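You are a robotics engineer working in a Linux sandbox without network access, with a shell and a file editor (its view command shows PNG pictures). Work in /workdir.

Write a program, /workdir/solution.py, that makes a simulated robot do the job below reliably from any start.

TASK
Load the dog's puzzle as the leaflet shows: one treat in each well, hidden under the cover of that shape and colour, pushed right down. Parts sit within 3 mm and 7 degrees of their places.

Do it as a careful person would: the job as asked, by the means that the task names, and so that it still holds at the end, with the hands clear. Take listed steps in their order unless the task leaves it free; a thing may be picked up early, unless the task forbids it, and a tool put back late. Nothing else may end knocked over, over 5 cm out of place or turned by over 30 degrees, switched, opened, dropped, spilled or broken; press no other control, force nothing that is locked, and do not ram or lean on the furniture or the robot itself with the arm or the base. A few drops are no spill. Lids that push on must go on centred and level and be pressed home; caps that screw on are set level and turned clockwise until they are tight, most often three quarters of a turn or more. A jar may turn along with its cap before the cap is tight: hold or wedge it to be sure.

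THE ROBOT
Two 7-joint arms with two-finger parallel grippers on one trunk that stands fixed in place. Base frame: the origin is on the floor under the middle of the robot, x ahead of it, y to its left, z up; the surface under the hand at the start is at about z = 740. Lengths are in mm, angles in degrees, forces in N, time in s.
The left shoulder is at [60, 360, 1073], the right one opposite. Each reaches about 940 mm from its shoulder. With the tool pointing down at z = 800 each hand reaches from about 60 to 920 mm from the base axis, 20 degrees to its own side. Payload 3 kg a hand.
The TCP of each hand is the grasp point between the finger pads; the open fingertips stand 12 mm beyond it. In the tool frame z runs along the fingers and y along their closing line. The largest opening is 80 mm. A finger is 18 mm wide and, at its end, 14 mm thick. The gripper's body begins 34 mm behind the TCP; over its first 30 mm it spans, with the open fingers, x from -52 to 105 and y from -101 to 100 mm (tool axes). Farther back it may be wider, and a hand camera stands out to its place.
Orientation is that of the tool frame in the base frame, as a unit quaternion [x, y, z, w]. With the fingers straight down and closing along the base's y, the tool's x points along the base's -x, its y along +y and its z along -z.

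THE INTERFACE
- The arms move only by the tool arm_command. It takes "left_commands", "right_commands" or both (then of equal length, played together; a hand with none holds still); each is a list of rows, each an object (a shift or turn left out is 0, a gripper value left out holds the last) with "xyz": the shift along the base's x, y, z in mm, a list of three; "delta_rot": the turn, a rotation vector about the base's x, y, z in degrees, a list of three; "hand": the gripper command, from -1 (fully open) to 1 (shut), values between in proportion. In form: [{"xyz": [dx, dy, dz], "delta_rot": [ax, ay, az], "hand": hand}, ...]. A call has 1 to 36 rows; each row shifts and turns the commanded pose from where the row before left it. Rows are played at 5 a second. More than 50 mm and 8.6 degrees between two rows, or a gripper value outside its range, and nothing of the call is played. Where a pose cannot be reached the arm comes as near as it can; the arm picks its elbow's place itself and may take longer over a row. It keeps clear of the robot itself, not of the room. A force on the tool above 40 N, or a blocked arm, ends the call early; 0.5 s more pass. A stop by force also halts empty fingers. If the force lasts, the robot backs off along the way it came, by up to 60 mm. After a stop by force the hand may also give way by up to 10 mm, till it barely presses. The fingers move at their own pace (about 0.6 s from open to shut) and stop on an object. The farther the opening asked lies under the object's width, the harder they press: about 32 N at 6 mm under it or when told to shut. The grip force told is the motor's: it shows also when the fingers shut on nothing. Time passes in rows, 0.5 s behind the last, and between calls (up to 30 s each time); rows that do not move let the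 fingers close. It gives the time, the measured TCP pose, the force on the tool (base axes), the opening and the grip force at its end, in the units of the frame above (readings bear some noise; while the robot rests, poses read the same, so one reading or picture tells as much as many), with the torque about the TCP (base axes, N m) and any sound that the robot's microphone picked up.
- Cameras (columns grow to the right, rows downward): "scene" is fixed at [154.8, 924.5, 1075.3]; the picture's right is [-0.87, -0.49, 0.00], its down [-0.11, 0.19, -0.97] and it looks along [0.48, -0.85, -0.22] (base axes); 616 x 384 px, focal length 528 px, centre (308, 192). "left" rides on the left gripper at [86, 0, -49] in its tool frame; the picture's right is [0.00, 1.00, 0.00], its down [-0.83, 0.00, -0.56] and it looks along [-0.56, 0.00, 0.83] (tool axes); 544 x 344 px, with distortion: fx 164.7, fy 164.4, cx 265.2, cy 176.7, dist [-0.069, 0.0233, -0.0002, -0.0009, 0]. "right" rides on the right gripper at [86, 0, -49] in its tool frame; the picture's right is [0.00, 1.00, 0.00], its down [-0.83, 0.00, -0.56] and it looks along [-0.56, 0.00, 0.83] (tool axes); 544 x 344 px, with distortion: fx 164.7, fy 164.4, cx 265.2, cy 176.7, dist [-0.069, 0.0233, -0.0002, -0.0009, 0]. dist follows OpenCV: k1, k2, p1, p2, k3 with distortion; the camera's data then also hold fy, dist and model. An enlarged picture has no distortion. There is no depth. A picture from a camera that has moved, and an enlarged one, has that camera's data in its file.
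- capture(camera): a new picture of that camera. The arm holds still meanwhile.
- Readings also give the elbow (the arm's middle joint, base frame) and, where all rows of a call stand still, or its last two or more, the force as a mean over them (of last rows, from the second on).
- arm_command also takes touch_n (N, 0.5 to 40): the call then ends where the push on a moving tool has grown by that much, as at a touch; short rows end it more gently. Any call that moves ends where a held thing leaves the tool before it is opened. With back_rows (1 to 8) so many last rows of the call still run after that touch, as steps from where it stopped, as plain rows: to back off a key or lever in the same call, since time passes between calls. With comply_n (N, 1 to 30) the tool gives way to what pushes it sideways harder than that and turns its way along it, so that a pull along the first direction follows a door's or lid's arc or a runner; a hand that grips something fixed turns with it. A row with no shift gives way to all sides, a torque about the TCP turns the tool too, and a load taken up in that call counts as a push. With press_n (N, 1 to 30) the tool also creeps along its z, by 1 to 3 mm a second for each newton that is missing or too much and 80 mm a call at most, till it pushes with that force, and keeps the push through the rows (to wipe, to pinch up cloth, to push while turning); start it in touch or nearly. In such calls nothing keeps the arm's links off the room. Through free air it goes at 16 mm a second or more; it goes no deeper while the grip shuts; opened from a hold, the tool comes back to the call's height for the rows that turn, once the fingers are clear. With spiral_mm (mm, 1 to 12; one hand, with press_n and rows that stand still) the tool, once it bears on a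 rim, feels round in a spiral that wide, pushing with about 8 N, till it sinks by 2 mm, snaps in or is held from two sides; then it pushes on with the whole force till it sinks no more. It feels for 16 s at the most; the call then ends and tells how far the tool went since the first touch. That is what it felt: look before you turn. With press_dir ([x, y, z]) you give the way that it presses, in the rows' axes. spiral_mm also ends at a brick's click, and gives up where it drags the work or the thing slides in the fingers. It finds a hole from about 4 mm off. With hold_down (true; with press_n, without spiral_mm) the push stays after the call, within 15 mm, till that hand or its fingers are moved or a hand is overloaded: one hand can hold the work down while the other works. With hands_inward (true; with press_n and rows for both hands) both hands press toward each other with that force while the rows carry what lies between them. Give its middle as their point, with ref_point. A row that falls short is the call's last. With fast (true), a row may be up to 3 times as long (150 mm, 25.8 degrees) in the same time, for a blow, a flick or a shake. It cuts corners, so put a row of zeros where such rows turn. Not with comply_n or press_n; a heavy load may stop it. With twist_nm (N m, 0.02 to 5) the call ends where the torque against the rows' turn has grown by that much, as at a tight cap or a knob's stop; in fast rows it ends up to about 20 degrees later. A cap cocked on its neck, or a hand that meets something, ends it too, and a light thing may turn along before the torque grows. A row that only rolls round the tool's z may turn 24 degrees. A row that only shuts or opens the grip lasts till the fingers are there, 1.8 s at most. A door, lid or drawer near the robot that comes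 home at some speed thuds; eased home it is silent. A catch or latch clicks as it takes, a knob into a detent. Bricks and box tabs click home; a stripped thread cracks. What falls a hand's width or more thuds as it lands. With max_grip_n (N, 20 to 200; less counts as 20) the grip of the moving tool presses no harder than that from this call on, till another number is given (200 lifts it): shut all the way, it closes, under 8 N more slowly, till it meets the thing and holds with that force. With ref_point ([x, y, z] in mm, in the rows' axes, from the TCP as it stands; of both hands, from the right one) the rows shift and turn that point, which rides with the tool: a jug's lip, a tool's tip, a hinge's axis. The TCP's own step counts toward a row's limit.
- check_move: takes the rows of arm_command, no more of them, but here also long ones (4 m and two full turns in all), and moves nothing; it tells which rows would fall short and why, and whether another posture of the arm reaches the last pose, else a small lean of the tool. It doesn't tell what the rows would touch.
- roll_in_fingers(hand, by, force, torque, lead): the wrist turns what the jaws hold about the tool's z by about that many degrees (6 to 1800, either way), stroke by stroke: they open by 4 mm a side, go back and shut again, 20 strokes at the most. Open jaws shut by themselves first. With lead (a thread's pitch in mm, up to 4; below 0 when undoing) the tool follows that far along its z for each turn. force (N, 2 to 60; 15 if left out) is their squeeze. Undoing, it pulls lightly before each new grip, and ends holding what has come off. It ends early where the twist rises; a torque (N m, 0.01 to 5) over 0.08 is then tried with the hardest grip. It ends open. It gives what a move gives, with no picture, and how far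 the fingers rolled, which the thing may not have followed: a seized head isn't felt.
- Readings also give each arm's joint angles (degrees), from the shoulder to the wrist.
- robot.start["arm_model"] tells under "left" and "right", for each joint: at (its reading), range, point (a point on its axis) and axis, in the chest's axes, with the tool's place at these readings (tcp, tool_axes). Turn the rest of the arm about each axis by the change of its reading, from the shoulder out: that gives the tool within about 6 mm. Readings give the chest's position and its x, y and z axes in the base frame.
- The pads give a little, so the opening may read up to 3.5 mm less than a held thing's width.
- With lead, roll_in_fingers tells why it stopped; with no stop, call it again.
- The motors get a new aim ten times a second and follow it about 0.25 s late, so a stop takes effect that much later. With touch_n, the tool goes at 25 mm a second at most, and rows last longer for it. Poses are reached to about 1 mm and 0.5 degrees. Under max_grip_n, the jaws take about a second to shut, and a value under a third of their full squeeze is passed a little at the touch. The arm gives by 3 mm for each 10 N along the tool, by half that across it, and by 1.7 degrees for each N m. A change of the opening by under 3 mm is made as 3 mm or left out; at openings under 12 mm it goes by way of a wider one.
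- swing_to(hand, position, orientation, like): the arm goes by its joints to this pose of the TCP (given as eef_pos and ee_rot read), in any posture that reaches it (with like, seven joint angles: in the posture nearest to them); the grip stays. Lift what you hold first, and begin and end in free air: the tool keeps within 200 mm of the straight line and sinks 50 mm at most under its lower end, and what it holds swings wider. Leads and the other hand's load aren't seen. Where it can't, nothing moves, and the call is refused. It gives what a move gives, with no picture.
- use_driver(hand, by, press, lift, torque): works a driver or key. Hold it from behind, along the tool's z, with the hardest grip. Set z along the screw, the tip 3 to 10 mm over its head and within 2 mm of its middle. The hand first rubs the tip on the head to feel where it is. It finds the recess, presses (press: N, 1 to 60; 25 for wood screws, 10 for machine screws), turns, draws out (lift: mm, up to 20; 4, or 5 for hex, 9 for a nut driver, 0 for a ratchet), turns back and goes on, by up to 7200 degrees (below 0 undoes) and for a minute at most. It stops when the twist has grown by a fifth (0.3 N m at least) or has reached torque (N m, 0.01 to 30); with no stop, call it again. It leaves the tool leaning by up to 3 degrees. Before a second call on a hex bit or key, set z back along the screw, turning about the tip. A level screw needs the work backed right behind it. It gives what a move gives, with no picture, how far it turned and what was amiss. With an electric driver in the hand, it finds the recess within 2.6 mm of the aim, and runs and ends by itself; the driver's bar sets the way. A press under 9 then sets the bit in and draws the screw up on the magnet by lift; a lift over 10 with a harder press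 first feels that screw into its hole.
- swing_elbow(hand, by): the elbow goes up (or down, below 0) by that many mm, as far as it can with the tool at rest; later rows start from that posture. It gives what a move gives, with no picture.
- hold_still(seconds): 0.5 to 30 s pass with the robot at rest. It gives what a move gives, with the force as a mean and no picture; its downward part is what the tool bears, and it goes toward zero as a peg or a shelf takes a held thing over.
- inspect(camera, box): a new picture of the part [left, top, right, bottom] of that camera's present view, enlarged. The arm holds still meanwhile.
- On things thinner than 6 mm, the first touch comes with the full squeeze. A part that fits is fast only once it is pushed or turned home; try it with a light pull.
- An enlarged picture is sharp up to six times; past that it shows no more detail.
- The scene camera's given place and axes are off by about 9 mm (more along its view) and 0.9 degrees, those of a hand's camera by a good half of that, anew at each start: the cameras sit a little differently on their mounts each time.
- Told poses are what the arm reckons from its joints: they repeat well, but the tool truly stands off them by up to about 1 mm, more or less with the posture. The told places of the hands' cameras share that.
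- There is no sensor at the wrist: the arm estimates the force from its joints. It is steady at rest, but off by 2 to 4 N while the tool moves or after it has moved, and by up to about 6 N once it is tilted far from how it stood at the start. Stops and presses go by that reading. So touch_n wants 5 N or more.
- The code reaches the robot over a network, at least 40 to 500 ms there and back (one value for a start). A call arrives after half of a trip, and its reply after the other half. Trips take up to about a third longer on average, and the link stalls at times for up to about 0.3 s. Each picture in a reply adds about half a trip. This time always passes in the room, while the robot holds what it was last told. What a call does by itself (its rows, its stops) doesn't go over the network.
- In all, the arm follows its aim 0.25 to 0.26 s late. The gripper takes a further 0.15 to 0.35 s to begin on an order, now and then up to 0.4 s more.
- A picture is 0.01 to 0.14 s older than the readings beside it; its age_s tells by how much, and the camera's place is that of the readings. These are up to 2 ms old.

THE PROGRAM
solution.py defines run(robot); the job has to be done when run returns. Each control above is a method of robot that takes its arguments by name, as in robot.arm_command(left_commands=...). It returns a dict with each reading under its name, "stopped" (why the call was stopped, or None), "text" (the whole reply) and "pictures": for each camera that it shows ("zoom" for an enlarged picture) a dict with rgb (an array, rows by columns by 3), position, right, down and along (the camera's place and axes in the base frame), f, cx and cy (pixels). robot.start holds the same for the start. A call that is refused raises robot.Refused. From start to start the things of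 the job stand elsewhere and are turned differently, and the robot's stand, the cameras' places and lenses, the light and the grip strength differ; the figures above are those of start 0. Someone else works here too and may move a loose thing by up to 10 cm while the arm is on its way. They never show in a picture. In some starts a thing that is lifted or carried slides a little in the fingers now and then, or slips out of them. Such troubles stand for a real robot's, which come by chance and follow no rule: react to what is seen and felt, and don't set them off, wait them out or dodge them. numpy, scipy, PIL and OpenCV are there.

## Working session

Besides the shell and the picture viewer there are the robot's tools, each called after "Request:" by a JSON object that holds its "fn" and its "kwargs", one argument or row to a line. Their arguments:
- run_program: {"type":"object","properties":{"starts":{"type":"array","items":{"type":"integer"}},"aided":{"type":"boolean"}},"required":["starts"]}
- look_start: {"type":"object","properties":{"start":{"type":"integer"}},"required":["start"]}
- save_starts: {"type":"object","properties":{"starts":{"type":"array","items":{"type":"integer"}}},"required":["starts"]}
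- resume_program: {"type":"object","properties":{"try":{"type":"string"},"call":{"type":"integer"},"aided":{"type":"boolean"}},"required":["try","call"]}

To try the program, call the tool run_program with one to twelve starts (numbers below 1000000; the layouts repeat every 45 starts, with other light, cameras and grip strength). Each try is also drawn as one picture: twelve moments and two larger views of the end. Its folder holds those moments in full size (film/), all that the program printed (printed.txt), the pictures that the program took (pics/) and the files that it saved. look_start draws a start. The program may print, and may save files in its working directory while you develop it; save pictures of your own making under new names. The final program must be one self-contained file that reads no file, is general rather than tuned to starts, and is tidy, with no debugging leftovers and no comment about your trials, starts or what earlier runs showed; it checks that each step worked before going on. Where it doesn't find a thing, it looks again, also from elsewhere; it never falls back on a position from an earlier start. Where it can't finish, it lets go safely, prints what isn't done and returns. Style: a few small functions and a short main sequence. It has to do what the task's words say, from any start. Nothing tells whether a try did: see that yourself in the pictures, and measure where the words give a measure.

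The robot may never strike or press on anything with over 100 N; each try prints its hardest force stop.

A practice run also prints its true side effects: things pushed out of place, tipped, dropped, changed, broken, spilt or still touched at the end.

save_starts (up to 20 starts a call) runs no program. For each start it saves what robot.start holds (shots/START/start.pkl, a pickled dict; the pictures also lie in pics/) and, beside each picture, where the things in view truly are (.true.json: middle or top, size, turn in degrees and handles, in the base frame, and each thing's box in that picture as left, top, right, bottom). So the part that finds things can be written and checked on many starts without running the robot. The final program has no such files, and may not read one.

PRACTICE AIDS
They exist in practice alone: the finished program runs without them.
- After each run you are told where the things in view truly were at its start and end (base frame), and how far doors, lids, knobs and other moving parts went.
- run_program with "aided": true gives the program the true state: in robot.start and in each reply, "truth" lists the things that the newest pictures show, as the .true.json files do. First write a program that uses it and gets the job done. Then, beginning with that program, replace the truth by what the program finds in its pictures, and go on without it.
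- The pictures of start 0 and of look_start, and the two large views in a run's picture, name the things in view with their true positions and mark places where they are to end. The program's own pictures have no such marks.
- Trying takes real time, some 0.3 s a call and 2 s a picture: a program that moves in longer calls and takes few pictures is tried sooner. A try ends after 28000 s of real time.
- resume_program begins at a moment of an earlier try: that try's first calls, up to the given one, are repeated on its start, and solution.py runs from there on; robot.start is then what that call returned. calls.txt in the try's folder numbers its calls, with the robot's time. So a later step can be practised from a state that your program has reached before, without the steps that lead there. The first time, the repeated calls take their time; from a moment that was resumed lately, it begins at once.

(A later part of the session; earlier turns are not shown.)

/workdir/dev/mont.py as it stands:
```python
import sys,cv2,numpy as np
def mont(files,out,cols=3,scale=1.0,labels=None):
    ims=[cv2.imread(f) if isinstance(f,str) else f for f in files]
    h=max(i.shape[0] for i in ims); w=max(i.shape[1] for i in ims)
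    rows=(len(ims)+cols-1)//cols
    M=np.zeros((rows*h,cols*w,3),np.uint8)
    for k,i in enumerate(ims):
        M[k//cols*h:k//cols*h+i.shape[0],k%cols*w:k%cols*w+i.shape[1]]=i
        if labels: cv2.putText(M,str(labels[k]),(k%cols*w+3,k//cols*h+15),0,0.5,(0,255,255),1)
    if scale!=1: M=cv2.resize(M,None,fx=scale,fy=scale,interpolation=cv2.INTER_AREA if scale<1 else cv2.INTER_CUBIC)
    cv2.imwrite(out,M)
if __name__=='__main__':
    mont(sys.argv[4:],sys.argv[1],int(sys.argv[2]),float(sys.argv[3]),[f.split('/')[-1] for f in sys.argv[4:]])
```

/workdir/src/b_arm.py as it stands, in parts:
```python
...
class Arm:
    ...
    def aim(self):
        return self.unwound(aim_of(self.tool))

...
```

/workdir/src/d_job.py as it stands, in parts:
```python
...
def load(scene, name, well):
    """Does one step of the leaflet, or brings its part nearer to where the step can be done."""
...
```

```bash
cd /workdir; python3 dev/mont.py dev/m.png 2 1 runs/017_start30/o108.jpg runs/017_start30/o118.jpg runs/017_start14/o129.jpg runs/017_start14/o130.jpg
```

```text
(no output)
```

View /workdir/dev/m.png

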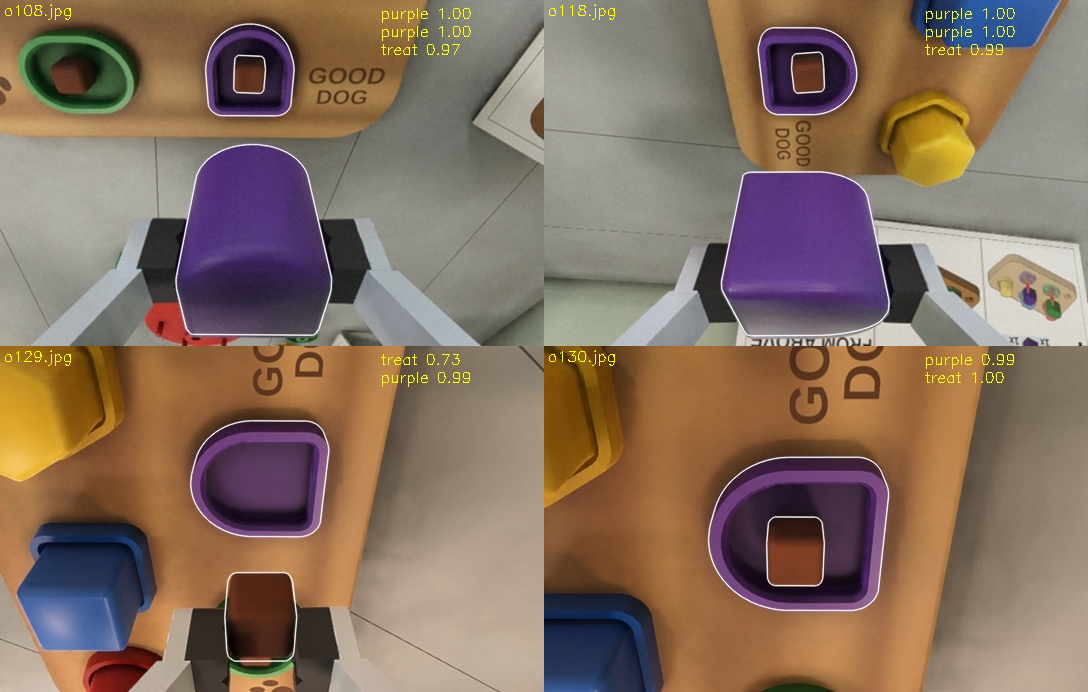

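```bash
cd /workdir; ls shots | head -50 | tr '\n' ' '; ls shots/0 shots/0/pics; python3 - <<'E'
import json,glob
for s in range(0,40,4):
    f=glob.glob(f'shots/{s}/pics/*left*.true.json')
    if not f: continue
    t=json.load(open(f[0]))
    t=t if isinstance(t,list) else t.get('things',t)
    print(s,[x for x in t if 'treat' in x['name']][:1])
E
grep -h "max_grip_n" runs/017_start*/log.txt | sed 's/.*gap \([0-9.]*\).*/\1/' | sort -n | uniq -c | head -8; cat dev/ed.py
```

```text
0 1 10 11 12 13 14 15 16 17 18 19 2 20 21 22 23 24 25 26 27 28 29 3 30 31 32 33 34 35 36 37 38 39 4 5 6 7 8 9 shots/0:
pics
start.pkl

shots/0/pics:
000_left.json
000_left.png
000_left.true.json
000_right.json
000_right.png
000_right.true.json
000_scene.json
000_scene.png
000_scene.true.json
0 [{'name': 'dog treat', 'centre': [641.0, 494.0, 753.0], 'size': [18.0, 18.0, 18.0], 'yaw': -92.0, 'tilt': 0, 'foot_top_z': [744.0, 762.0], 'box': [342, 175, 351, 183]}]
4 [{'name': 'dog treat', 'centre': [585.0, 450.0, 753.0], 'size': [18.0, 18.0, 18.0], 'yaw': -93.0, 'tilt': 0, 'foot_top_z': [744.0, 762.0], 'box': [338, 160, 348, 170]}]
8 [{'name': 'dog treat', 'centre': [524.0, 296.0, 753.0], 'size': [18.0, 18.0, 18.0], 'yaw': -91.0, 'tilt': 0, 'foot_top_z': [744.0, 762.0], 'box': [322, 131, 333, 141]}]
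12 [{'name': 'dog treat', 'centre': [543.0, 449.0, 753.0], 'size': [18.0, 18.0, 18.0], 'yaw': -89.0, 'tilt': 0, 'foot_top_z': [744.0, 762.0], 'box': [426, 72, 449, 84]}]
16 [{'name': 'dog treat', 'centre': [691.0, 495.0, 753.0], 'size': [18.0, 18.0, 18.0], 'yaw': -102.0, 'tilt': 0, 'foot_top_z': [744.0, 762.0], 'box': [360, 184, 373, 194]}]
20 [{'name': 'dog treat', 'centre': [551.0, 481.0, 753.0], 'size': [18.0, 18.0, 18.0], 'yaw': -79.0, 'tilt': 0, 'foot_top_z': [744.0, 762.0], 'box': [354, 130, 365, 140]}]
24 [{'name': 'dog treat', 'centre': [583.0, 482.0, 753.0], 'size': [18.0, 18.0, 18.0], 'yaw': -78.0, 'tilt': 0, 'foot_top_z': [744.0, 762.0], 'box': [391, 156, 404, 167]}]
28 [{'name': 'dog treat', 'centre': [580.0, 548.0, 753.0], 'size': [18.0, 18.0, 18.0], 'yaw': -138.0, 'tilt': 0, 'foot_top_z': [744.0, 762.0], 'box': [365, 162, 376, 173]}]
32 [{'name': 'dog treat', 'centre': [536.0, 501.0, 753.0], 'size': [18.0, 18.0, 18.0], 'yaw': -112.0, 'tilt': 0, 'foot_top_z': [744.0, 762.0], 'box': [365, 113, 380, 126]}]
36 [{'name': 'dog treat', 'centre': [520.0, 409.0, 753.0], 'size': [18.0, 18.0, 18.0], 'yaw': -82.0, 'tilt': 0, 'foot_top_z': [744.0, 762.0], 'box': [371, 100, 385, 111]}]
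      5 16.6
     14 16.7
     25 16.8
      1 17.1
      1 38.6
      2 38.9
      2 39.7
      2 39.8
A,B,C,D=['/workdir/src/%s.py'%n for n in ('a_see','b_arm','c_plan','d_job')]
def sub(path, old, new):
    s=open(path).read(); assert s.count(old)==1, (path, old[:70], s.count(old)); open(path,'w').write(s.replace(old,new))
def redef(path, name, new):
    """replace a top-level def (or an indented method if name starts with spaces)"""
    import re
    s=open(path).read(); ind=name[:len(name)-len(name.lstrip())]
    m=re.search(r'^%sdef %s\(.*?(?=^\n{1,2}%s\S|^\n\n\S|\Z)'%(ind,name.strip(),ind),s,re.S|re.M) if ind else re.search(r'^def %s\(.*?(?=^\n\n\S|\Z)'%name,s,re.S|re.M)
    assert m,name
    open(path,'w').write(s[:m.start()]+new+s[m.end():])
```

```bash
cd /workdir; cat > dev/t_treat.py <<'E'
import re,sys,glob,numpy as np
np.set_printoptions(suppress=True,precision=1,linewidth=200)
def vec(s): return np.array([float(x) for x in s.replace(',',' ').split()])
def br(l): return [vec(m) for m in re.findall(r'\[([-\d., e]+)\]',l)]
def rot(v,yaw):
    c,s=np.cos(np.radians(yaw)),np.sin(np.radians(yaw)); return np.array([c*v[0]+s*v[1],-s*v[0]+c*v[1]])
allr=[]
for f in sys.argv[1:]:
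    L=open(f).read().split('\n'); print(f)
    for i,l in enumerate(L):
        if 'fit line_up measure treat' in l and i+8<len(L) and 'lower' in L[i+2] and 'sits_right measure treat' in L[i+8]:
            inh=br(l); w=br(L[i+1]); aim=br(L[i+2])[0]; at=br(L[i+4])[0]; w2=br(L[i+7]); t=br(L[i+8]); yaw=aim[3]
            tp=t[0]+t[1]
            row=np.r_[rot(inh[1],yaw),inh[1][2],inh[1][4],rot(at-aim,yaw),rot(w2[1]-w[1],yaw),rot(tp-at,yaw),rot(t[1],yaw)]
            allr.append(row)
            print('  %-7s yaw %4.0f inhand'%(L[i+1].split()[3],yaw),row[:4],'arrive',row[4:6],'well2-1',row[6:8],'treat-tcp',row[8:10],'ERR',row[10:12],l.split()[-3])
a=np.array(allr); print(a.mean(0),a.std(0))
E
python3 dev/t_treat.py runs/017_start*/log.txt runs/015_start*/log.txt
```

```text
runs/017_start1/log.txt
  red     yaw  -91 inhand [ 1.  -0.6 -0.6 -0.1] arrive [-0.1 -0. ] well2-1 [ 0.1 -0.2] treat-tcp [ 0.3 -0.7] ERR [-0.9  0.1] 1.00
  blue    yaw  -91 inhand [ 1.6 -0.9 -0.5  0.3] arrive [0.1 0.1] well2-1 [-0.  0.] treat-tcp [ 1.  -0.6] ERR [-0.4  0.3] 1.00
  yellow  yaw  -91 inhand [ 1.  -0.2 -1.2  0.5] arrive [0.5 0.1] well2-1 [-0.   0.1] treat-tcp [-0.3 -0.6] ERR [-0.6 -0.3] 1.00
  purple  yaw  -91 inhand [ 1.1 -0.1 -0.1  0.3] arrive [-0.4  0.5] well2-1 [ 0.2 -0.2] treat-tcp [ 0.6 -0.7] ERR [-1.   0.1] 1.00
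  green   yaw  -91 inhand [ 1.1 -0.4 -0.4  0.5] arrive [-0.2  1. ] well2-1 [-0.   0.1] treat-tcp [ 0.1 -0.8] ERR [-1.1  0.5] 1.00
runs/017_start14/log.txt
  red     yaw  -54 inhand [ 0.8  0.1 -0.3  0.3] arrive [ 0.1 -0.1] well2-1 [-0.2  0.1] treat-tcp [0.2 0.1] ERR [-0.4 -0.2] 1.00
  blue    yaw  -54 inhand [ 0.7 -0.1 -0.6  0.1] arrive [0.2 0.3] well2-1 [-0.  0.] treat-tcp [ 0.5 -0.2] ERR [0.  0.4] 1.00
  yellow  yaw  -54 inhand [ 0.3  0.1  0.6 -0. ] arrive [-0.2  0.3] well2-1 [ 0.  -0.1] treat-tcp [-0.  -0.4] ERR [-0.6 -0. ] 0.97
  purple  yaw  -54 inhand [ 0.7  0.3 -0.4  0.1] arrive [0.1 0.8] well2-1 [-0.3 -0.2] treat-tcp [ 0.4 -0.3] ERR [0.  0.4] 1.00
  green   yaw  -54 inhand [ 0.8  0.2 -0.7  0.1] arrive [0.2 0.5] well2-1 [-0.2 -0.1] treat-tcp [-0.2 -0.4] ERR [-0.6  0.1] 1.00
  purple  yaw -144 inhand [-2.9  1.   2.9  1.2] arrive [-0.2  0.9] well2-1 [ 0.2 -0. ] treat-tcp [-1.5  0.3] ERR [1.2 0.3] 0.81
  purple  yaw -144 inhand [-3.5  1.   1.8  1.8] arrive [-0.  0.] well2-1 [0.1 0.1] treat-tcp [-1.7  0.9] ERR [ 2.  -0.2] 0.73
  purple  yaw -144 inhand [-2.6  1.   2.1  2.1] arrive [0.2 0.4] well2-1 [ 0.3 -0.1] treat-tcp [-0.6  0.8] ERR [2.2 0.4] 0.83
  purple  yaw -144 inhand [-2.7  0.8  1.9  1.8] arrive [0.4 0.3] well2-1 [0.1 0.2] treat-tcp [-0.9 -0.2] ERR [ 2.6 -0.9] 0.69
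  purple  yaw -144 inhand [-1.5  0.7  1.3  1.8] arrive [-0.2  0.3] well2-1 [ 0.1 -0.2] treat-tcp [0.4 0.6] ERR [2.  0.3] 0.90
  purple  yaw -144 inhand [-2.   0.8  1.3  2.2] arrive [-0.6 -0. ] well2-1 [ 0.2 -0.1] treat-tcp [-0.7  0.6] ERR [ 1.  -0.3] 0.92
  purple  yaw -144 inhand [-1.9  0.9  2.   2. ] arrive [-0.3  0.7] well2-1 [-0.1 -0.1] treat-tcp [-0.3  0.7] ERR [1.7 0.5] 0.83
runs/017_start30/log.txt
  red     yaw  -82 inhand [ 0.8  1.  -6.5  0.2] arrive [-0.6 -0. ] well2-1 [ 0.1 -0.2] treat-tcp [0.5 0.9] ERR [-1.   0.1] 0.98
  blue    yaw  -82 inhand [ 0.7  1.  -1.1  0.2] arrive [-0.6  0.4] well2-1 [-0.1 -0.3] treat-tcp [-0.6  0.4] ERR [-1.6  0.1] 1.00
  yellow  yaw  -82 inhand [ 0.4  1.  -1.5  0.1] arrive [-0.6  0.4] well2-1 [-0.3 -0.3] treat-tcp [-1.   0.6] ERR [-1.7  0.4] 1.00
  purple  yaw  -82 inhand [ 2.4  1.  -1.   0.4] arrive [0.3 0.3] well2-1 [0. 0.] treat-tcp [0.8 0.6] ERR [-1.1 -0.1] 0.96
  green   yaw  -82 inhand [ 0.7  1.1 -0.9  0.4] arrive [-0.4 -0.4] well2-1 [0.  0.1] treat-tcp [-0.4  0.6] ERR [-1.4 -0.9] 1.00
  purple  yaw    8 inhand [0.4 0.  0.1 0.8] arrive [ 0.3 -0. ] well2-1 [-0.3 -0.2] treat-tcp [-0.6 -0.3] ERR [-0.1 -0.3] 1.00
runs/017_start34/log.txt
  red     yaw  -49 inhand [ 1.8  1.  -1.2  0.6] arrive [-0.2  0.1] well2-1 [-0.2 -0.4] treat-tcp [0.2 0.6] ERR [-1.4  0. ] 0.97
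  blue    yaw  -49 inhand [ 1.7  0.9 -0.6  1. ] arrive [-0.3 -0.1] well2-1 [0.3 0. ] treat-tcp [0.3 1.2] ERR [-1.8  0.2] 0.97
  yellow  yaw  -49 inhand [ 2.   0.5 -1.1  0.4] arrive [ 0.4 -0.1] well2-1 [-0.2  0.3] treat-tcp [-0.5  1. ] ERR [-1.8  0.2] 1.00
  purple  yaw  -49 inhand [ 0.5  0.7 -1.4  0.5] arrive [-0.4 -0.2] well2-1 [0.3 0.4] treat-tcp [-0.2  1.1] ERR [-1.1 -0.2] 1.00
  green   yaw  -49 inhand [ 1.4  0.4 -0.2  0.6] arrive [-0.1 -0.2] well2-1 [-0.2 -0.1] treat-tcp [0.3 0.7] ERR [-0.9  0.3] 0.97
runs/017_start5/log.txt
  red     yaw  -98 inhand [ 1.3  0.1 -3.7  0.8] arrive [ 0.2 -0.5] well2-1 [ 0.  -0.1] treat-tcp [1.3 0.1] ERR [-0.  -0.4] 0.98
  blue    yaw  -98 inhand [ 1.5  0.4 -0.6  0. ] arrive [-0.6  0.2] well2-1 [-0.1 -0. ] treat-tcp [0.7 0.1] ERR [-1.1  0. ] 1.00
  yellow  yaw   -8 inhand [ 1.6 -0.2 -0.5  0.4] arrive [ 0.2 -0.2] well2-1 [ 0.  -0.2] treat-tcp [ 0.6 -0.4] ERR [-0.9 -0.2] 1.00
  purple  yaw  -98 inhand [ 1.8  0.3 -3.1  0.1] arrive [0.7 0.4] well2-1 [0.3 0.2] treat-tcp [ 0.3 -0.7] ERR [-0.9 -0.6] 1.00
  green   yaw   -8 inhand [ 1.5  0.  -1.1  0.8] arrive [ 0.6 -0. ] well2-1 [-0.3 -0.2] treat-tcp [-0.1 -0.4] ERR [-0.5 -0.2] 1.00
  red     yaw  -98 inhand [ 0.4  0.2 -0.4  0.1] arrive [0.2 0.1] well2-1 [-0.  0.] treat-tcp [-0.9  0.2] ERR [-1.   0.2] 0.95
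  yellow  yaw  172 inhand [ 0.2  0.6 -1.   1. ] arrive [-0.5  0.4] well2-1 [-0.   0.2] treat-tcp [-1.5  0.7] ERR [-1.9  0.3] 0.72
  yellow  yaw  172 inhand [ 1.7  0.9 -0.6  0.3] arrive [-0.5  0.1] well2-1 [-0.4 -0.2] treat-tcp [-0.1  0.5] ERR [-1.7 -0. ] 0.76
  yellow  yaw  -98 inhand [ 0.5  0.1 -0.2  0.8] arrive [0.3 0.1] well2-1 [-0.1 -0.1] treat-tcp [ 0.9 -0.1] ERR [0.6 0.1] 1.00
runs/017_start9/log.txt
  red     yaw  -95 inhand [ 1.  -0.3 -1.2 -0.1] arrive [ 0.7 -0.1] well2-1 [-0.2 -0. ] treat-tcp [-0.1 -0.4] ERR [-0.1 -0.2] 1.00
  blue    yaw  -95 inhand [ 1.5 -0.5 -0.7  0.1] arrive [0.5 0.5] well2-1 [-0.3 -0.1] treat-tcp [ 0.1 -0.7] ERR [-0.7  0.4] 1.00
  yellow  yaw   -5 inhand [ 1.   0.3 -0.7  0.5] arrive [-0.5  0.1] well2-1 [-0.   0.1] treat-tcp [-0.4  0.3] ERR [-1.7 -0. ] 1.00
  purple  yaw  -95 inhand [ 1.6 -0.5 -2.3  0.1] arrive [0.7 0.1] well2-1 [-0.  0.] treat-tcp [ 1.  -0.5] ERR [0.2 0. ] 1.00
  green   yaw  -95 inhand [ 1.3 -0.3 -0.4  0.3] arrive [0.1 0.2] well2-1 [-0.  0.] treat-tcp [ 0.9 -0.5] ERR [-0.2 -0.1] 1.00
  yellow  yaw  -95 inhand [-10.4  -1.7   5.7   1. ] arrive [ 0.9 -0. ] well2-1 [-0.7 -0.3] treat-tcp [-12.5  -1.2] ERR [-0.3  0.7] 0.89
  yellow  yaw  -95 inhand [ 0.9 -0.7 -0.8  0.3] arrive [-0.4 -0.2] well2-1 [-0.   0.1] treat-tcp [-0.1 -0.4] ERR [-1.2 -0. ] 1.00
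runs/015_start1/log.txt
  red     yaw  -91 inhand [ 0.2 -0.4 -0.3  0.3] arrive [ 0.3 -0.3] well2-1 [-0.2 -0. ] treat-tcp [-0.6 -0.3] ERR [-0.2 -0.1] 0.97
  blue    yaw  -91 inhand [ 1.8 -0.3 -0.6  0.1] arrive [-0.1  0.1] well2-1 [-0.3 -0. ] treat-tcp [ 0.4 -1.5] ERR [-1.1 -1. ] 1.00
  yellow  yaw  -91 inhand [ 0.8 -0.7 -1.6  0.5] arrive [-0.6  0.5] well2-1 [-0.1 -0. ] treat-tcp [-0.2 -0.6] ERR [-1.4  0.6] 1.00
  purple  yaw  -91 inhand [ 1.4 -0.6 -0.2  0.3] arrive [-0.1 -0.1] well2-1 [0.1 0.3] treat-tcp [ 0.8 -0.5] ERR [-0.7 -0.3] 1.00
  green   yaw  -91 inhand [ 1.  -0.1 -1.   0.4] arrive [0.2 0.3] well2-1 [ 0.1 -0.1] treat-tcp [ 0.2 -0.6] ERR [-0.7 -0.1] 1.00
runs/015_start14/log.txt
  red     yaw  -54 inhand [-0.2  0.1 -0.7  0.4] arrive [0.7 0.3] well2-1 [ 0.2 -0.3] treat-tcp [-0.8 -0.3] ERR [-0.   0.1] 1.00
  blue    yaw  -54 inhand [ 0.3 -0.2 -0.4  0.2] arrive [-0.1 -0.4] well2-1 [-0.4  0.2] treat-tcp [-0.7 -0.1] ERR [-0.7 -0.4] 1.00
  yellow  yaw  -54 inhand [ 0.  -0.3 -0.9 -0.2] arrive [0.4 0.5] well2-1 [-0.3  0.1] treat-tcp [ 0.  -0.3] ERR [0.7 0.4] 0.97
  purple  yaw  -54 inhand [ 0.8  0.2 -1.5  0. ] arrive [0.  0.4] well2-1 [-0.2  0. ] treat-tcp [-0.1 -0.3] ERR [-0.6 -0.1] 1.00
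  green   yaw  -54 inhand [ 0.2 -0.  -0.5  0.2] arrive [-0.4 -0.5] well2-1 [-0.1 -0.1] treat-tcp [-0.3 -0.1] ERR [-0.9 -0.5] 1.00
runs/015_start5/log.txt
  red     yaw  -98 inhand [ 0.5 -0.6 -0.8  0. ] arrive [-0.  0.] well2-1 [ 0.  -0.2] treat-tcp [0.6 0.3] ERR [0.  1.1] 0.97
  blue    yaw  -98 inhand [ 1.9  0.1 -0.7 -0.1] arrive [-0.1 -0. ] well2-1 [-0.2 -0. ] treat-tcp [0.9 0.1] ERR [-0.9  0.1] 1.00
  yellow  yaw   -8 inhand [ 1.6 -0.1 -2.   0.1] arrive [ 0.2 -0.3] well2-1 [-0.1 -0. ] treat-tcp [ 0.7 -0.6] ERR [-0.5 -0.7] 0.95
  purple  yaw  -98 inhand [ 1.5  0.5 -0.7  0.4] arrive [-0.5  0.7] well2-1 [-0.  0.] treat-tcp [ 0.6 -0.2] ERR [-1.3  0.1] 0.97
  green   yaw   -8 inhand [ 1.   0.1 -1.1  0.3] arrive [ 0.2 -0.1] well2-1 [-0.2 -0.2] treat-tcp [ 0.1 -0.5] ERR [-0.4 -0.5] 1.00
runs/015_start9/log.txt
  red     yaw   -4 inhand [ 0.5  0.5 -1.5 -0.1] arrive [ 0.3 -0.6] well2-1 [-0.2 -0. ] treat-tcp [-1.2  0.8] ERR [-0.9 -0.4] 0.97
  blue    yaw   -5 inhand [ 0.8  0.5 -1.5  0.2] arrive [ 0.  -1.4] well2-1 [0. 0.] treat-tcp [0.2 0.5] ERR [-0.6 -1.4] 1.00
  yellow  yaw  -95 inhand [ 1.5 -0.8 -1.9  0. ] arrive [ 0.4 -0.3] well2-1 [0.1 0. ] treat-tcp [ 0.8 -0.8] ERR [-0.5 -0.2] 0.97
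  purple  yaw  -95 inhand [ 1.5 -0.9 -0.6  0.1] arrive [ 0.1 -0.4] well2-1 [-0.1  0.1] treat-tcp [ 0.4 -0.4] ERR [-0.8  0. ] 0.97
  green   yaw  -95 inhand [ 1.8 -0.6 -1.3 -0.1] arrive [-0.2 -0.2] well2-1 [-0.1 -0.1] treat-tcp [ 0.9 -0.6] ERR [-1.  -0.1] 1.00
[ 0.5  0.1 -0.6  0.5  0.   0.1 -0.1 -0.  -0.2 -0.  -0.5 -0. ] [1.8 0.6 1.5 0.6 0.4 0.4 0.2 0.2 1.7 0.6 1.  0.4]
```

```bash
cd /workdir; for s in 14 9; do grep -n "stopped in" runs/017_start$s/log.txt | grep -v "changed by as much" | cut -c1-330; done; echo; sed -n 365,412p runs/017_start14/log.txt | cut -c1-250
```

```text
935:  L t1312 n3 {'max_grip_n': 20} [ 577.6 -160.3  770.3 -119.5    0.2] gap 44.1 F [-0.8, 0.8, 1.1] J [ 33  58  16  76 -18  49 -66] stopped in row 1 (left hand): the force on the tool passed its limit at 40 N (the readings are from after the 
272:  L t501 n7 {'touch_n': 7} [481.5 310.5 821.6  -4.6  -8.6] gap 12.5 F [-0.2, 0.9, 0.6] J [  7  12   0 146   1  31   1] stopped in row 6 (left hand): the force on the tool passed its limit at 40 N (the readings are from after the 

 plan purple [629.5 187.5 788.9  37.2   3.3] left (180, 0, 0, 0) goal [629.9 188.1 789.   35.9   0. ] cost 12.9
  L t523 n31  [ 629.   187.8  860.  -142.6    0.9] gap 80.0 F [-0.3, 1.0, 0.1] J [  24   26   -7  117    6   38 -130] 
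  L t525 n1  [ 628.9  187.8  860.1 -142.7    0.9] gap 53.9 F [-0.5, 0.9, 0.1] J [  24   26   -7  117    6   38 -130] 
  L t526 n4  [ 630.3  187.1  844.8 -142.6    0.9] gap 53.9 F [0.5, 0.9, 0.9] J [  24   28   -7  117    6   37 -130] 
  L t529 n8 {'touch_n': 9} [ 630.   186.8  800.  -143.     0.7] gap 53.9 F [1.0, 0.9, 2.1] J [  22   33   -5  116    7   31 -131] 
  L t531 n3 {'max_grip_n': 20} [ 629.9  186.8  800.  -143.     0.7] gap 44.1 F [1.2, 1.2, 1.8] J [  22   33   -5  116    7   31 -131] 
  L t532 n3  [ 630.   186.9  829.8 -143.     0.4] gap 44.1 F [0.6, 1.2, -0.3] J [  23   29   -6  117    6   34 -130] 
  L t535 n1  [ 629.6  188.4  899.2 -143.9    0.2] gap 58.3 F [0.3, 1.6, 0.4] J [  24   21   -8  117    5   42 -130] 
SETBACK the purple cover slipped out of the fingers pic 84
  L t535 n6  [ 629.6  188.4  899.2 -143.9    0.2] gap 58.3 F [0.3, 1.6, 0.4] J [  24   21   -8  117    5   42 -130] 
recover purple
find_parts 
  L t542 n28  [ 469.7  329.1 1049.8   -0.     0.1] gap 58.3 F [0.7, 1.1, -0.1] J [ 12 -23  -8 145  -3  57   7] 
   wide 85
  L t551 n36  [ 704.8  166.9  864.7 -192.4    0.2] gap 58.3 F [0.2, 0.6, -0.2] J [  20   36   -4   98    3   46 -177] 
  L t552 n1  [ 704.7  166.9  864.9 -192.3    0.2] gap 80.0 F [0.3, 0.6, -0.2] J [  20   36   -4   98    3   46 -177] 
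  L t558 n17  [ 651.6  259.2  865.3 -107.4   -0.5] gap 80.0 F [1.0, 0.4, -0.6] J [  29   27  -20  116   14   39 -107] 
  L t563 n17  [551.4 207.1 864.4 -17.4   0.6] gap 80.0 F [0.6, 1.3, 0.2] J [ 57  18 -38 134  22  32 -15] 
  L t568 n17  [598.3 110.1 865.1  68.   -0.3] gap 80.0 F [-0.5, 2.2, 1.7] J [ 53  28 -29 117  21  40  79] 
   fallen purple [628. 183. 789.   0.   0.] -> [622.5 181.  795.7  30.2  66.4] match 0.62 pics [86, 87, 88, 89]
review 
  L t581 n21  [564.9 189.7 950.6 -43.6   0.1] gap 80.0 F [0.6, 1.0, 0.3] J [ 29   7 -10 129   2  44 -26] 
   fit is_loaded measure_well blue [540.1 223.7 770.   35.9   0. ] d [ 0.2 -0.4  0.   0.2  0. ] match 0.96 pic 90
   fit sits_right measure blue [540.3 223.3 789.   36.    0. ] d [ 0.1 -0.7  0.   0.2  0. ] match 0.67 pic 90
   sits blue 5 True
   fit is_loaded measure_well red [463.1 168.  770.   35.9   0. ] d [ 0.1  0.5 -0.  -0.   0. ] match 1.00 pic 91
   fit sits_right measure red [463.2 168.5 789.   35.9   0. ] d [ 0.1 -0.4  0.   0.  -0. ] match 1.00 pic 91
   sits red 5 True
   fit is_loaded measure_well green [546.  126.7 770.   35.9   0. ] d [-0.2  0.2  0.4  0.   0. ] match 1.00 pic 92
   fit sits_right measure treat [545.8 126.9 779.4  35.9   0. ] d [-0.5  0.4 -0.  -0.6  0. ] match 0.86 pic 92
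   sits treat 2.4 True
   fit is_loaded measure_well yellow [617.  279.3 770.   35.9   0. ] d [-0.4  0.   0.1  0.   0. ] match 1.00 pic 93
   fit sits_right measure yellow [616.7 279.3 789.1  35.9   0. ] d [ 0.7 -0.7 -0.   0.2  0. ] match 1.00 pic 93
   sits yellow 5 True
load ('purple', 'purple')
 plan purple [622.5 181.  795.7  30.2  66.4] left (180, 35, 0, 4) goal [601.   3. 759.  30.   0.] cost 28.5
  L t590 n26  [ 614.7  175.3  859.2 -145.5  -31.3] gap 80.0 F [-1.5, 1.1, 0.5] J [ 33  23 -14 126 -58  24 -71] 
  L t592 n1  [ 614.6  175.4  859.3 -145.5  -31.3] gap 53.9 F [-1.5, 1.3, 0.6] J [ 33  23 -14 126 -58  24 -71] 
  L t594 n4  [ 615.6  176.9  849.2 -145.2  -31.4] gap 53.9 F [-1.3, 0.1, 1.0] J [ 34  24 -14 126 -59  24 -70] 
  L t596 n8 {'touch_n': 9} [ 615.9  175.   803.9 -145.7  -31.5] gap 53.9 F [-1.8, 0.7, 1.9] J [ 35  31 -16 123 -64  20 -64] 
  L t598 n3 {'max_grip_n': 20} [ 615.5  175.9  803.9 -145.3  -31.5] gap 43.8 F [-2.8, 2.6, 1.1] J [ 35  31 -16 123 -64  20 -64] 
set_down [601.   3. 759.  30.   0.]
  L t600 n3  [ 615.6  174.9  829.7 -145.4  -31.5] gap 43.8 F [-1.1, 1.3, 0.0] J [ 34  27 -14 124 -62  22 -67] 
  L t603 n15  [ 604.8    6.1  814.7 -149.6   35.1] gap 43.8 F [2.1, 2.6, 0.3] J [   2   54   30   84    5   67 -126] 
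lower (array([ 604.5,    5. ,  770. , -150. ,   35. ]), np.float64(766.0))
  L t605 n6  [ 604.3    4.6  784.4 -150.1   35.1] gap 43.8 F [0.8, 1.6, -1.4] J [   4   57   28   83    5   66 -128] 
  L t608 n15 {'touch_n': 6} [ 605.1    4.4  771.1 -150.1   35.1] gap 43.8 F [0.3, 1.4, -0.2] J [   5   58   28   82    5   65 -128] stopped in row 12 (left hand): the force on the tool changed by as much as was asked; the commanded pose now l
  L t609 n1  [ 604.6    4.5  771.  -150.2   34.6] gap 58.0 F [0.6, 2.1, 0.1] J [   5   58   28   82    5   64 -128] 
```

```bash
cd /workdir; sed -n 925,940p runs/017_start14/log.txt | cut -c1-420; echo; sed -n 262,275p runs/017_start9/log.txt | cut -c1-420; sed -n 428,446p runs/017_start14/log.txt | cut -c1-200;  sed -n 494,526p runs/017_start14/log.txt | cut -c1-200
```

```text
load ('purple', 'purple')
 plan purple [ 577. -159.  759.   60.    0.] left (180, 0, 0, 0) goal [629.9 188.1 789.   35.9   0. ] cost 9.9
  R t1290 n6  [ 559.4 -155.2  990.    60.   -60. ] gap 57.7 F [0.6, -0.3, -1.1] J [-104  -60  115   82    7  110  -55] 
  R t1296 n20  [ 379.4 -518.8 1049.1    0.2   -0.2] gap 57.7 F [1.6, 1.7, -0.3] J [-147   55  128  150  -42   75    9] 
  L t1304 n26  [ 577.  -159.6  859.4 -120.    -0.2] gap 30.7 F [-1.0, 1.5, 1.6] J [ 32  49  18  79 -16  55 -66] 
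  L t1305 n1  [ 577.  -159.6  859.5 -120.    -0.2] gap 63.8 F [-1.0, 1.6, 1.5] J [ 32  49  18  79 -16  55 -66] 
   fit remeasure measure purple [ 577. -159.  759.   60.    0.] d [ 0.4 -1.   0.2  0.6  0. ] match 1.00 pic 196
  L t1307 n5  [ 576.7 -160.1  815.2 -119.5   -0.1] gap 63.8 F [0.0, 1.6, 1.9] J [ 33  53  17  78 -17  51 -66] 
  L t1310 n8 {'touch_n': 9} [ 578.  -160.1  770.4 -119.5   -0.1] gap 63.8 F [-1.8, 1.8, 1.7] J [ 33  58  16  76 -18  48 -65] 
   fit remeasure measure purple [ 577.4 -160.   759.2   60.6    0. ] d [ 0.3 -0.  -0.1 -0.  -0. ] match 0.97 pic 197
  L t1312 n3 {'max_grip_n': 20} [ 577.6 -160.3  770.3 -119.5    0.2] gap 44.1 F [-0.8, 0.8, 1.1] J [ 33  58  16  76 -18  49 -66] stopped in row 1 (left hand): the force on the tool passed its limit at 40 N (the readings are from after the 
  L t1313 n4  [ 577.8 -160.1  830.4 -119.5    0.2] gap 44.1 F [0.1, 1.5, 0.3] J [ 32  52  18  78 -17  53 -66] 
  L t1317 n16  [ 630.5  188.4  899.3 -144.1    0.1] gap 44.1 F [0.1, 2.0, -0.2] J [  -8   23   26  117  -14   43 -118] 
   fit line_up measure purple [630.5 188.4 888.3  35.9   0.2] d [ 0.5 -0.6  0.3 -0.   0.1] match 1.00 pic 198
   fit line_up measure_well purple [629.9 188.1 770.   35.9   0. ] d [ 0.4 -0.7  0.4  0.   0. ] match 0.97 pic 198
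   fit sits_right measure treat [630.3 187.4 779.4  35.9   0. ] d [-1.3 -1.4 -0.   0.1  0. ] match 0.97 pic 198

   fit line_up measure_well red [480.4 310.  770.   -4.7   0. ] d [ 0.   0.8  0.2 -0.   0. ] match 1.00 pic 70
   fit sits_right measure treat [480.4 310.8 779.2  -4.7   0. ] d [ 0.6  0.6 -0.   1.   0. ] match 0.90 pic 70
   sits treat 3.5 True
lower (array([479.5, 310.5, 800.7,  -4.7,  -9. ]), np.float64(800.0))
  L t490 n9  [479.6 310.5 814.   -4.6  -8.7] gap 42.6 F [0.6, -1.3, -1.3] J [  7  13   0 146   1  30   1] 
  L t494 n12 {'touch_n': 6} [479.8 310.4 800.5  -4.6  -8.6] gap 42.6 F [1.0, 0.7, -1.9] J [  7  16   0 146   1  28   1] 
  L t495 n1  [479.8 310.4 800.5  -4.6  -8.7] gap 56.5 F [0.8, 0.7, -1.6] J [  7  16   0 146   1  28   1] 
  L t497 n4  [480.  310.3 835.3  -4.6  -8.6] gap 56.5 F [0.5, 0.9, -0.6] J [  7  10   0 146   1  33   2] 
push_home 
  L t499 n1  [480.1 310.3 835.2  -4.6  -8.6] gap 12.5 F [0.6, 0.9, -0.7] J [  7  10   0 146   1  33   2] 
  L t501 n7 {'touch_n': 7} [481.5 310.5 821.6  -4.6  -8.6] gap 12.5 F [-0.2, 0.9, 0.6] J [  7  12   0 146   1  31   1] stopped in row 6 (left hand): the force on the tool passed its limit at 40 N (the readings are from after the 
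  L t504 n6 {'press_n': 14, 'press_dir': [0, 0, -1]} [482.6 310.6 821.4  -4.6  -8.3] gap 12.5 F [-4.2, 0.4, 13.3] J [  7  12   0 146   1  30   1] 
  L t505 n4  [481.1 310.7 854.6  -4.6  -8.3] gap 12.5 F [-0.5, -0.6, -1.6] J [  7   7   0 146   1  35   2] 
load ('blue', 'blue')
  R t642 n11  [618.1 113.5 829.9 123.3  -0.1] gap 53.9 F [-2.1, -0.4, 0.7] J [ 28  51  17  79 -17  52 -74] 
recover purple
  R t643 n4  [618.1 114.1 860.2 123.3  -0.1] gap 53.9 F [-1.8, 0.7, 0.5] J [ 27  48  18  79 -16  55 -75] 
find_parts 
  R t645 n5  [598.  114.1 990.5 123.2  -0.1] gap 53.9 F [-1.8, 1.3, 1.6] J [ 26  36  20  80 -13  66 -75] 
  R t650 n20  [ 380.1 -519.8 1049.7    0.    -0.2] gap 53.9 F [-1.8, -0.9, -0.1] J [-19 -33  -7 154  -5  59 -22] 
  L t654 n9  [ 469.6  329.6 1050.2   -0.1   -0.1] gap 58.0 F [0.3, 1.6, 0.5] J [-32 -27  34 145  17  59 -10] 
   wide 96
  L t663 n36  [ 739.8   71.8  902.1 -198.2    0.1] gap 58.0 F [0.0, 1.2, 0.1] J [   0   50   32   76  -27   62 -162] 
  L t664 n3  [ 739.3   70.6  864.8 -198.6    0. ] gap 58.0 F [-0.4, 0.5, -0.2] J [   1   53   31   76  -29   59 -162] 
  L t665 n1  [ 739.2   70.6  864.9 -198.6   -0.1] gap 80.0 F [-0.4, 0.5, -0.1] J [   1   53   31   76  -29   59 -162] 
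  L t671 n17  [ 695.9  169.   864.8 -113.8   -0.3] gap 80.0 F [-0.1, 1.4, 0.7] J [ 18  35  -1 101   1  45 -98] 
  L t676 n17  [590.7 127.1 865.3 -23.7   0.2] gap 80.0 F [1.0, 2.2, 0.6] J [ 40  24 -17 121  11  37  -8] 
  L t681 n17  [625.8  26.  864.6  61.3  -0.1] gap 80.0 F [-0.2, 1.6, 0.0] J [ 56  38 -29 102  24  47  77] 
   fallen purple [664.  96. 759.   0.   0.] -> [653.3 102.6 760.6  25.4  92.1] match 0.50 pics [97, 98, 99, 100]
review 
  L t694 n21  [563.3 190.9 949.9 -43.4   0.1] gap 80.0 F [0.5, 0.5, 0.6] J [ 33   7 -15 130   3  44 -27] 
   fit is_loaded measure_well blue [540.1 223.7 770.   35.9   0. ] d [ 0.6 -0.7  0.   0.1  0. ] match 0.88 pic 101
   fit sits_right measure blue [540.6 223.  789.   36.    0. ] d [-0.2 -0.4  0.   0.1  0. ] match 0.75 pic 101
load ('purple', 'purple')
 plan purple [653.3 102.6 760.6  25.4  92.1] left (180, 90, 0, 4) goal [601.    3.  759.8 123.4  90. ] cost 44.6
  L t755 n20  [654.3 102.4 859.8 -36.1  -2. ] gap 30.7 F [-0.1, 1.0, 1.0] J [ 48  37 -27 102  21  48 -25] 
  L t756 n1  [654.3 102.4 859.8 -36.1  -2. ] gap 53.6 F [-0.2, 1.2, 1.0] J [ 48  37 -27 102  21  48 -25] 
  L t758 n6  [653.5 102.7 809.1 -36.1  -2. ] gap 53.6 F [0.4, 1.5, 0.5] J [ 46  42 -24 102  23  43 -26] 
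  L t761 n8 {'touch_n': 9} [653.5 103.4 764.9 -36.1  -2.4] gap 53.6 F [-0.3, 1.7, 0.6] J [ 44  47 -22 100  26  40 -28] 
  L t764 n3 {'max_grip_n': 20} [653.5 103.5 765.  -35.6  -2.4] gap 43.8 F [0.1, 1.0, 1.4] J [ 44  47 -22 100  26  40 -28] 
set_down [601.    3.  759.8 123.4  90. ]
  L t765 n5  [653.5 103.2 829.9 -35.6  -2.4] gap 43.8 F [0.6, 0.8, 1.1] J [ 46  40 -25 102  22  45 -26] 
  L t769 n17  [ 601.4    3.4  808.9 -119.9    0.5] gap 43.8 F [-1.1, 0.9, 0.7] J [ 41  39  -8 104   9  38 -92] 
lower (array([ 601. ,    3. ,  763.8, -120. ,    0. ]), np.float64(759.8))
  L t771 n6  [ 601.4    2.8  778.  -120.4   -0.2] gap 43.8 F [0.7, 1.1, 0.3] J [ 41  42  -7 103   8  35 -92] 
  L t774 n15 {'touch_n': 6} [ 601.6    2.4  765.8 -119.9   -0.3] gap 43.5 F [-0.3, 1.0, 1.4] J [ 40  44  -7 102   8  34 -92] stopped in row 12 (left hand): the force on the tool changed by as much as 
  L t775 n1  [ 601.4    3.5  765.6 -119.9   -0.3] gap 57.7 F [-1.1, 1.1, 0.7] J [ 40  44  -7 102   8  34 -92] 
  L t777 n5  [ 601.7    3.2  845.8 -119.9   -0.3] gap 57.7 F [0.5, 1.9, 0.6] J [ 40  34  -8 105   6  41 -90] 
load ('purple', 'purple')
 plan purple [601.    3.  759.8 123.4  90. ] left (180, 35, 0, 4) goal [601.   3. 759.  30.   0.] cost 30.8
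  L t781 n12  [ 595.1   -6.7  860.7 -120.2  -55.1] gap 57.7 F [-1.6, -0.6, -0.1] J [ 72  49 -31  92 -32  66 -54] 
  L t782 n1  [ 594.8   -6.8  860.4 -120.2  -54.8] gap 63.5 F [-0.7, 0.4, -0.7] J [ 72  49 -31  92 -32  66 -54] 
   fit remeasure measure purple [601.    3.  759.8 123.4  90. ] d [   0.3   -2.7   -0.5 -111.1   -0. ] match 1.00 pic 114
  L t785 n6  [ 595.9   -9.1  808.3 -117.9  -55.1] gap 63.5 F [-0.8, -0.8, 1.1] J [ 70  56 -29  87 -30  66 -52] 
  L t787 n8 {'touch_n': 9} [ 596.6   -9.8  763.  -117.4  -55.2] gap 63.5 F [-0.7, 0.2, 0.7] J [ 69  62 -28  83 -28  65 -51] 
   fit remeasure measure purple [601.3   0.3 759.3  12.3  90. ] d [-0.   0.1  0.  -4.9 -0. ] match 0.97 pic 115
  L t790 n3 {'max_grip_n': 20} [ 596.6   -9.8  763.1 -117.4  -55.2] gap 43.8 F [-0.8, 0.3, 0.7] J [ 69  62 -28  83 -28  65 -51] 
set_down [601.   3. 759.  30.   0.]
  L t792 n5  [ 597.1   -9.9  829.9 -117.6  -54.9] gap 43.8 F [-1.9, 0.0, 0.3] J [ 70  54 -30  87 -29  67 -53] 
  L t797 n22  [ 603.8    4.9  815.7 -150.    34.6] gap 43.8 F [0.7, 1.9, 0.0] J [  14   50   15   84   18   68 -134] 
lower (array([ 604.5,    5. ,  770. , -150. ,   35. ]), np.float64(766.0))
  L t799 n6  [ 604.5    4.8  783.5 -150.2   35.1] gap 43.8 F [0.8, 2.9, 0.3] J [  14   54   15   82   18   67 -135] 
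  L t802 n14 {'touch_n': 6} [ 605.2    4.6  773.2 -149.6   35. ] gap 43.8 F [1.7, 1.6, 1.2] J [  15   55   14   81   19   67 -135] stopped in row 10 (left hand): the force on the tool changed by as mu
  L t803 n1  [ 604.3    4.5  773.1 -149.6   35. ] gap 57.7 F [0.9, 2.2, -0.3] J [  16   55   14   82   19   67 -135] 
  L t804 n5  [ 604.7    4.7  852.9 -149.6   35.1] gap 57.7 F [0.3, 2.5, 0.7] J [  14   46   15   85   19   72 -133] 
load ('purple', 'purple')
```

```bash
cd /workdir; python3 dev/mont.py dev/m.png 4 0.6 runs/017_start14/o09[789].jpg runs/017_start14/o100.jpg runs/017_start14/o11[2-9].jpg
```

```text
(no output)
```

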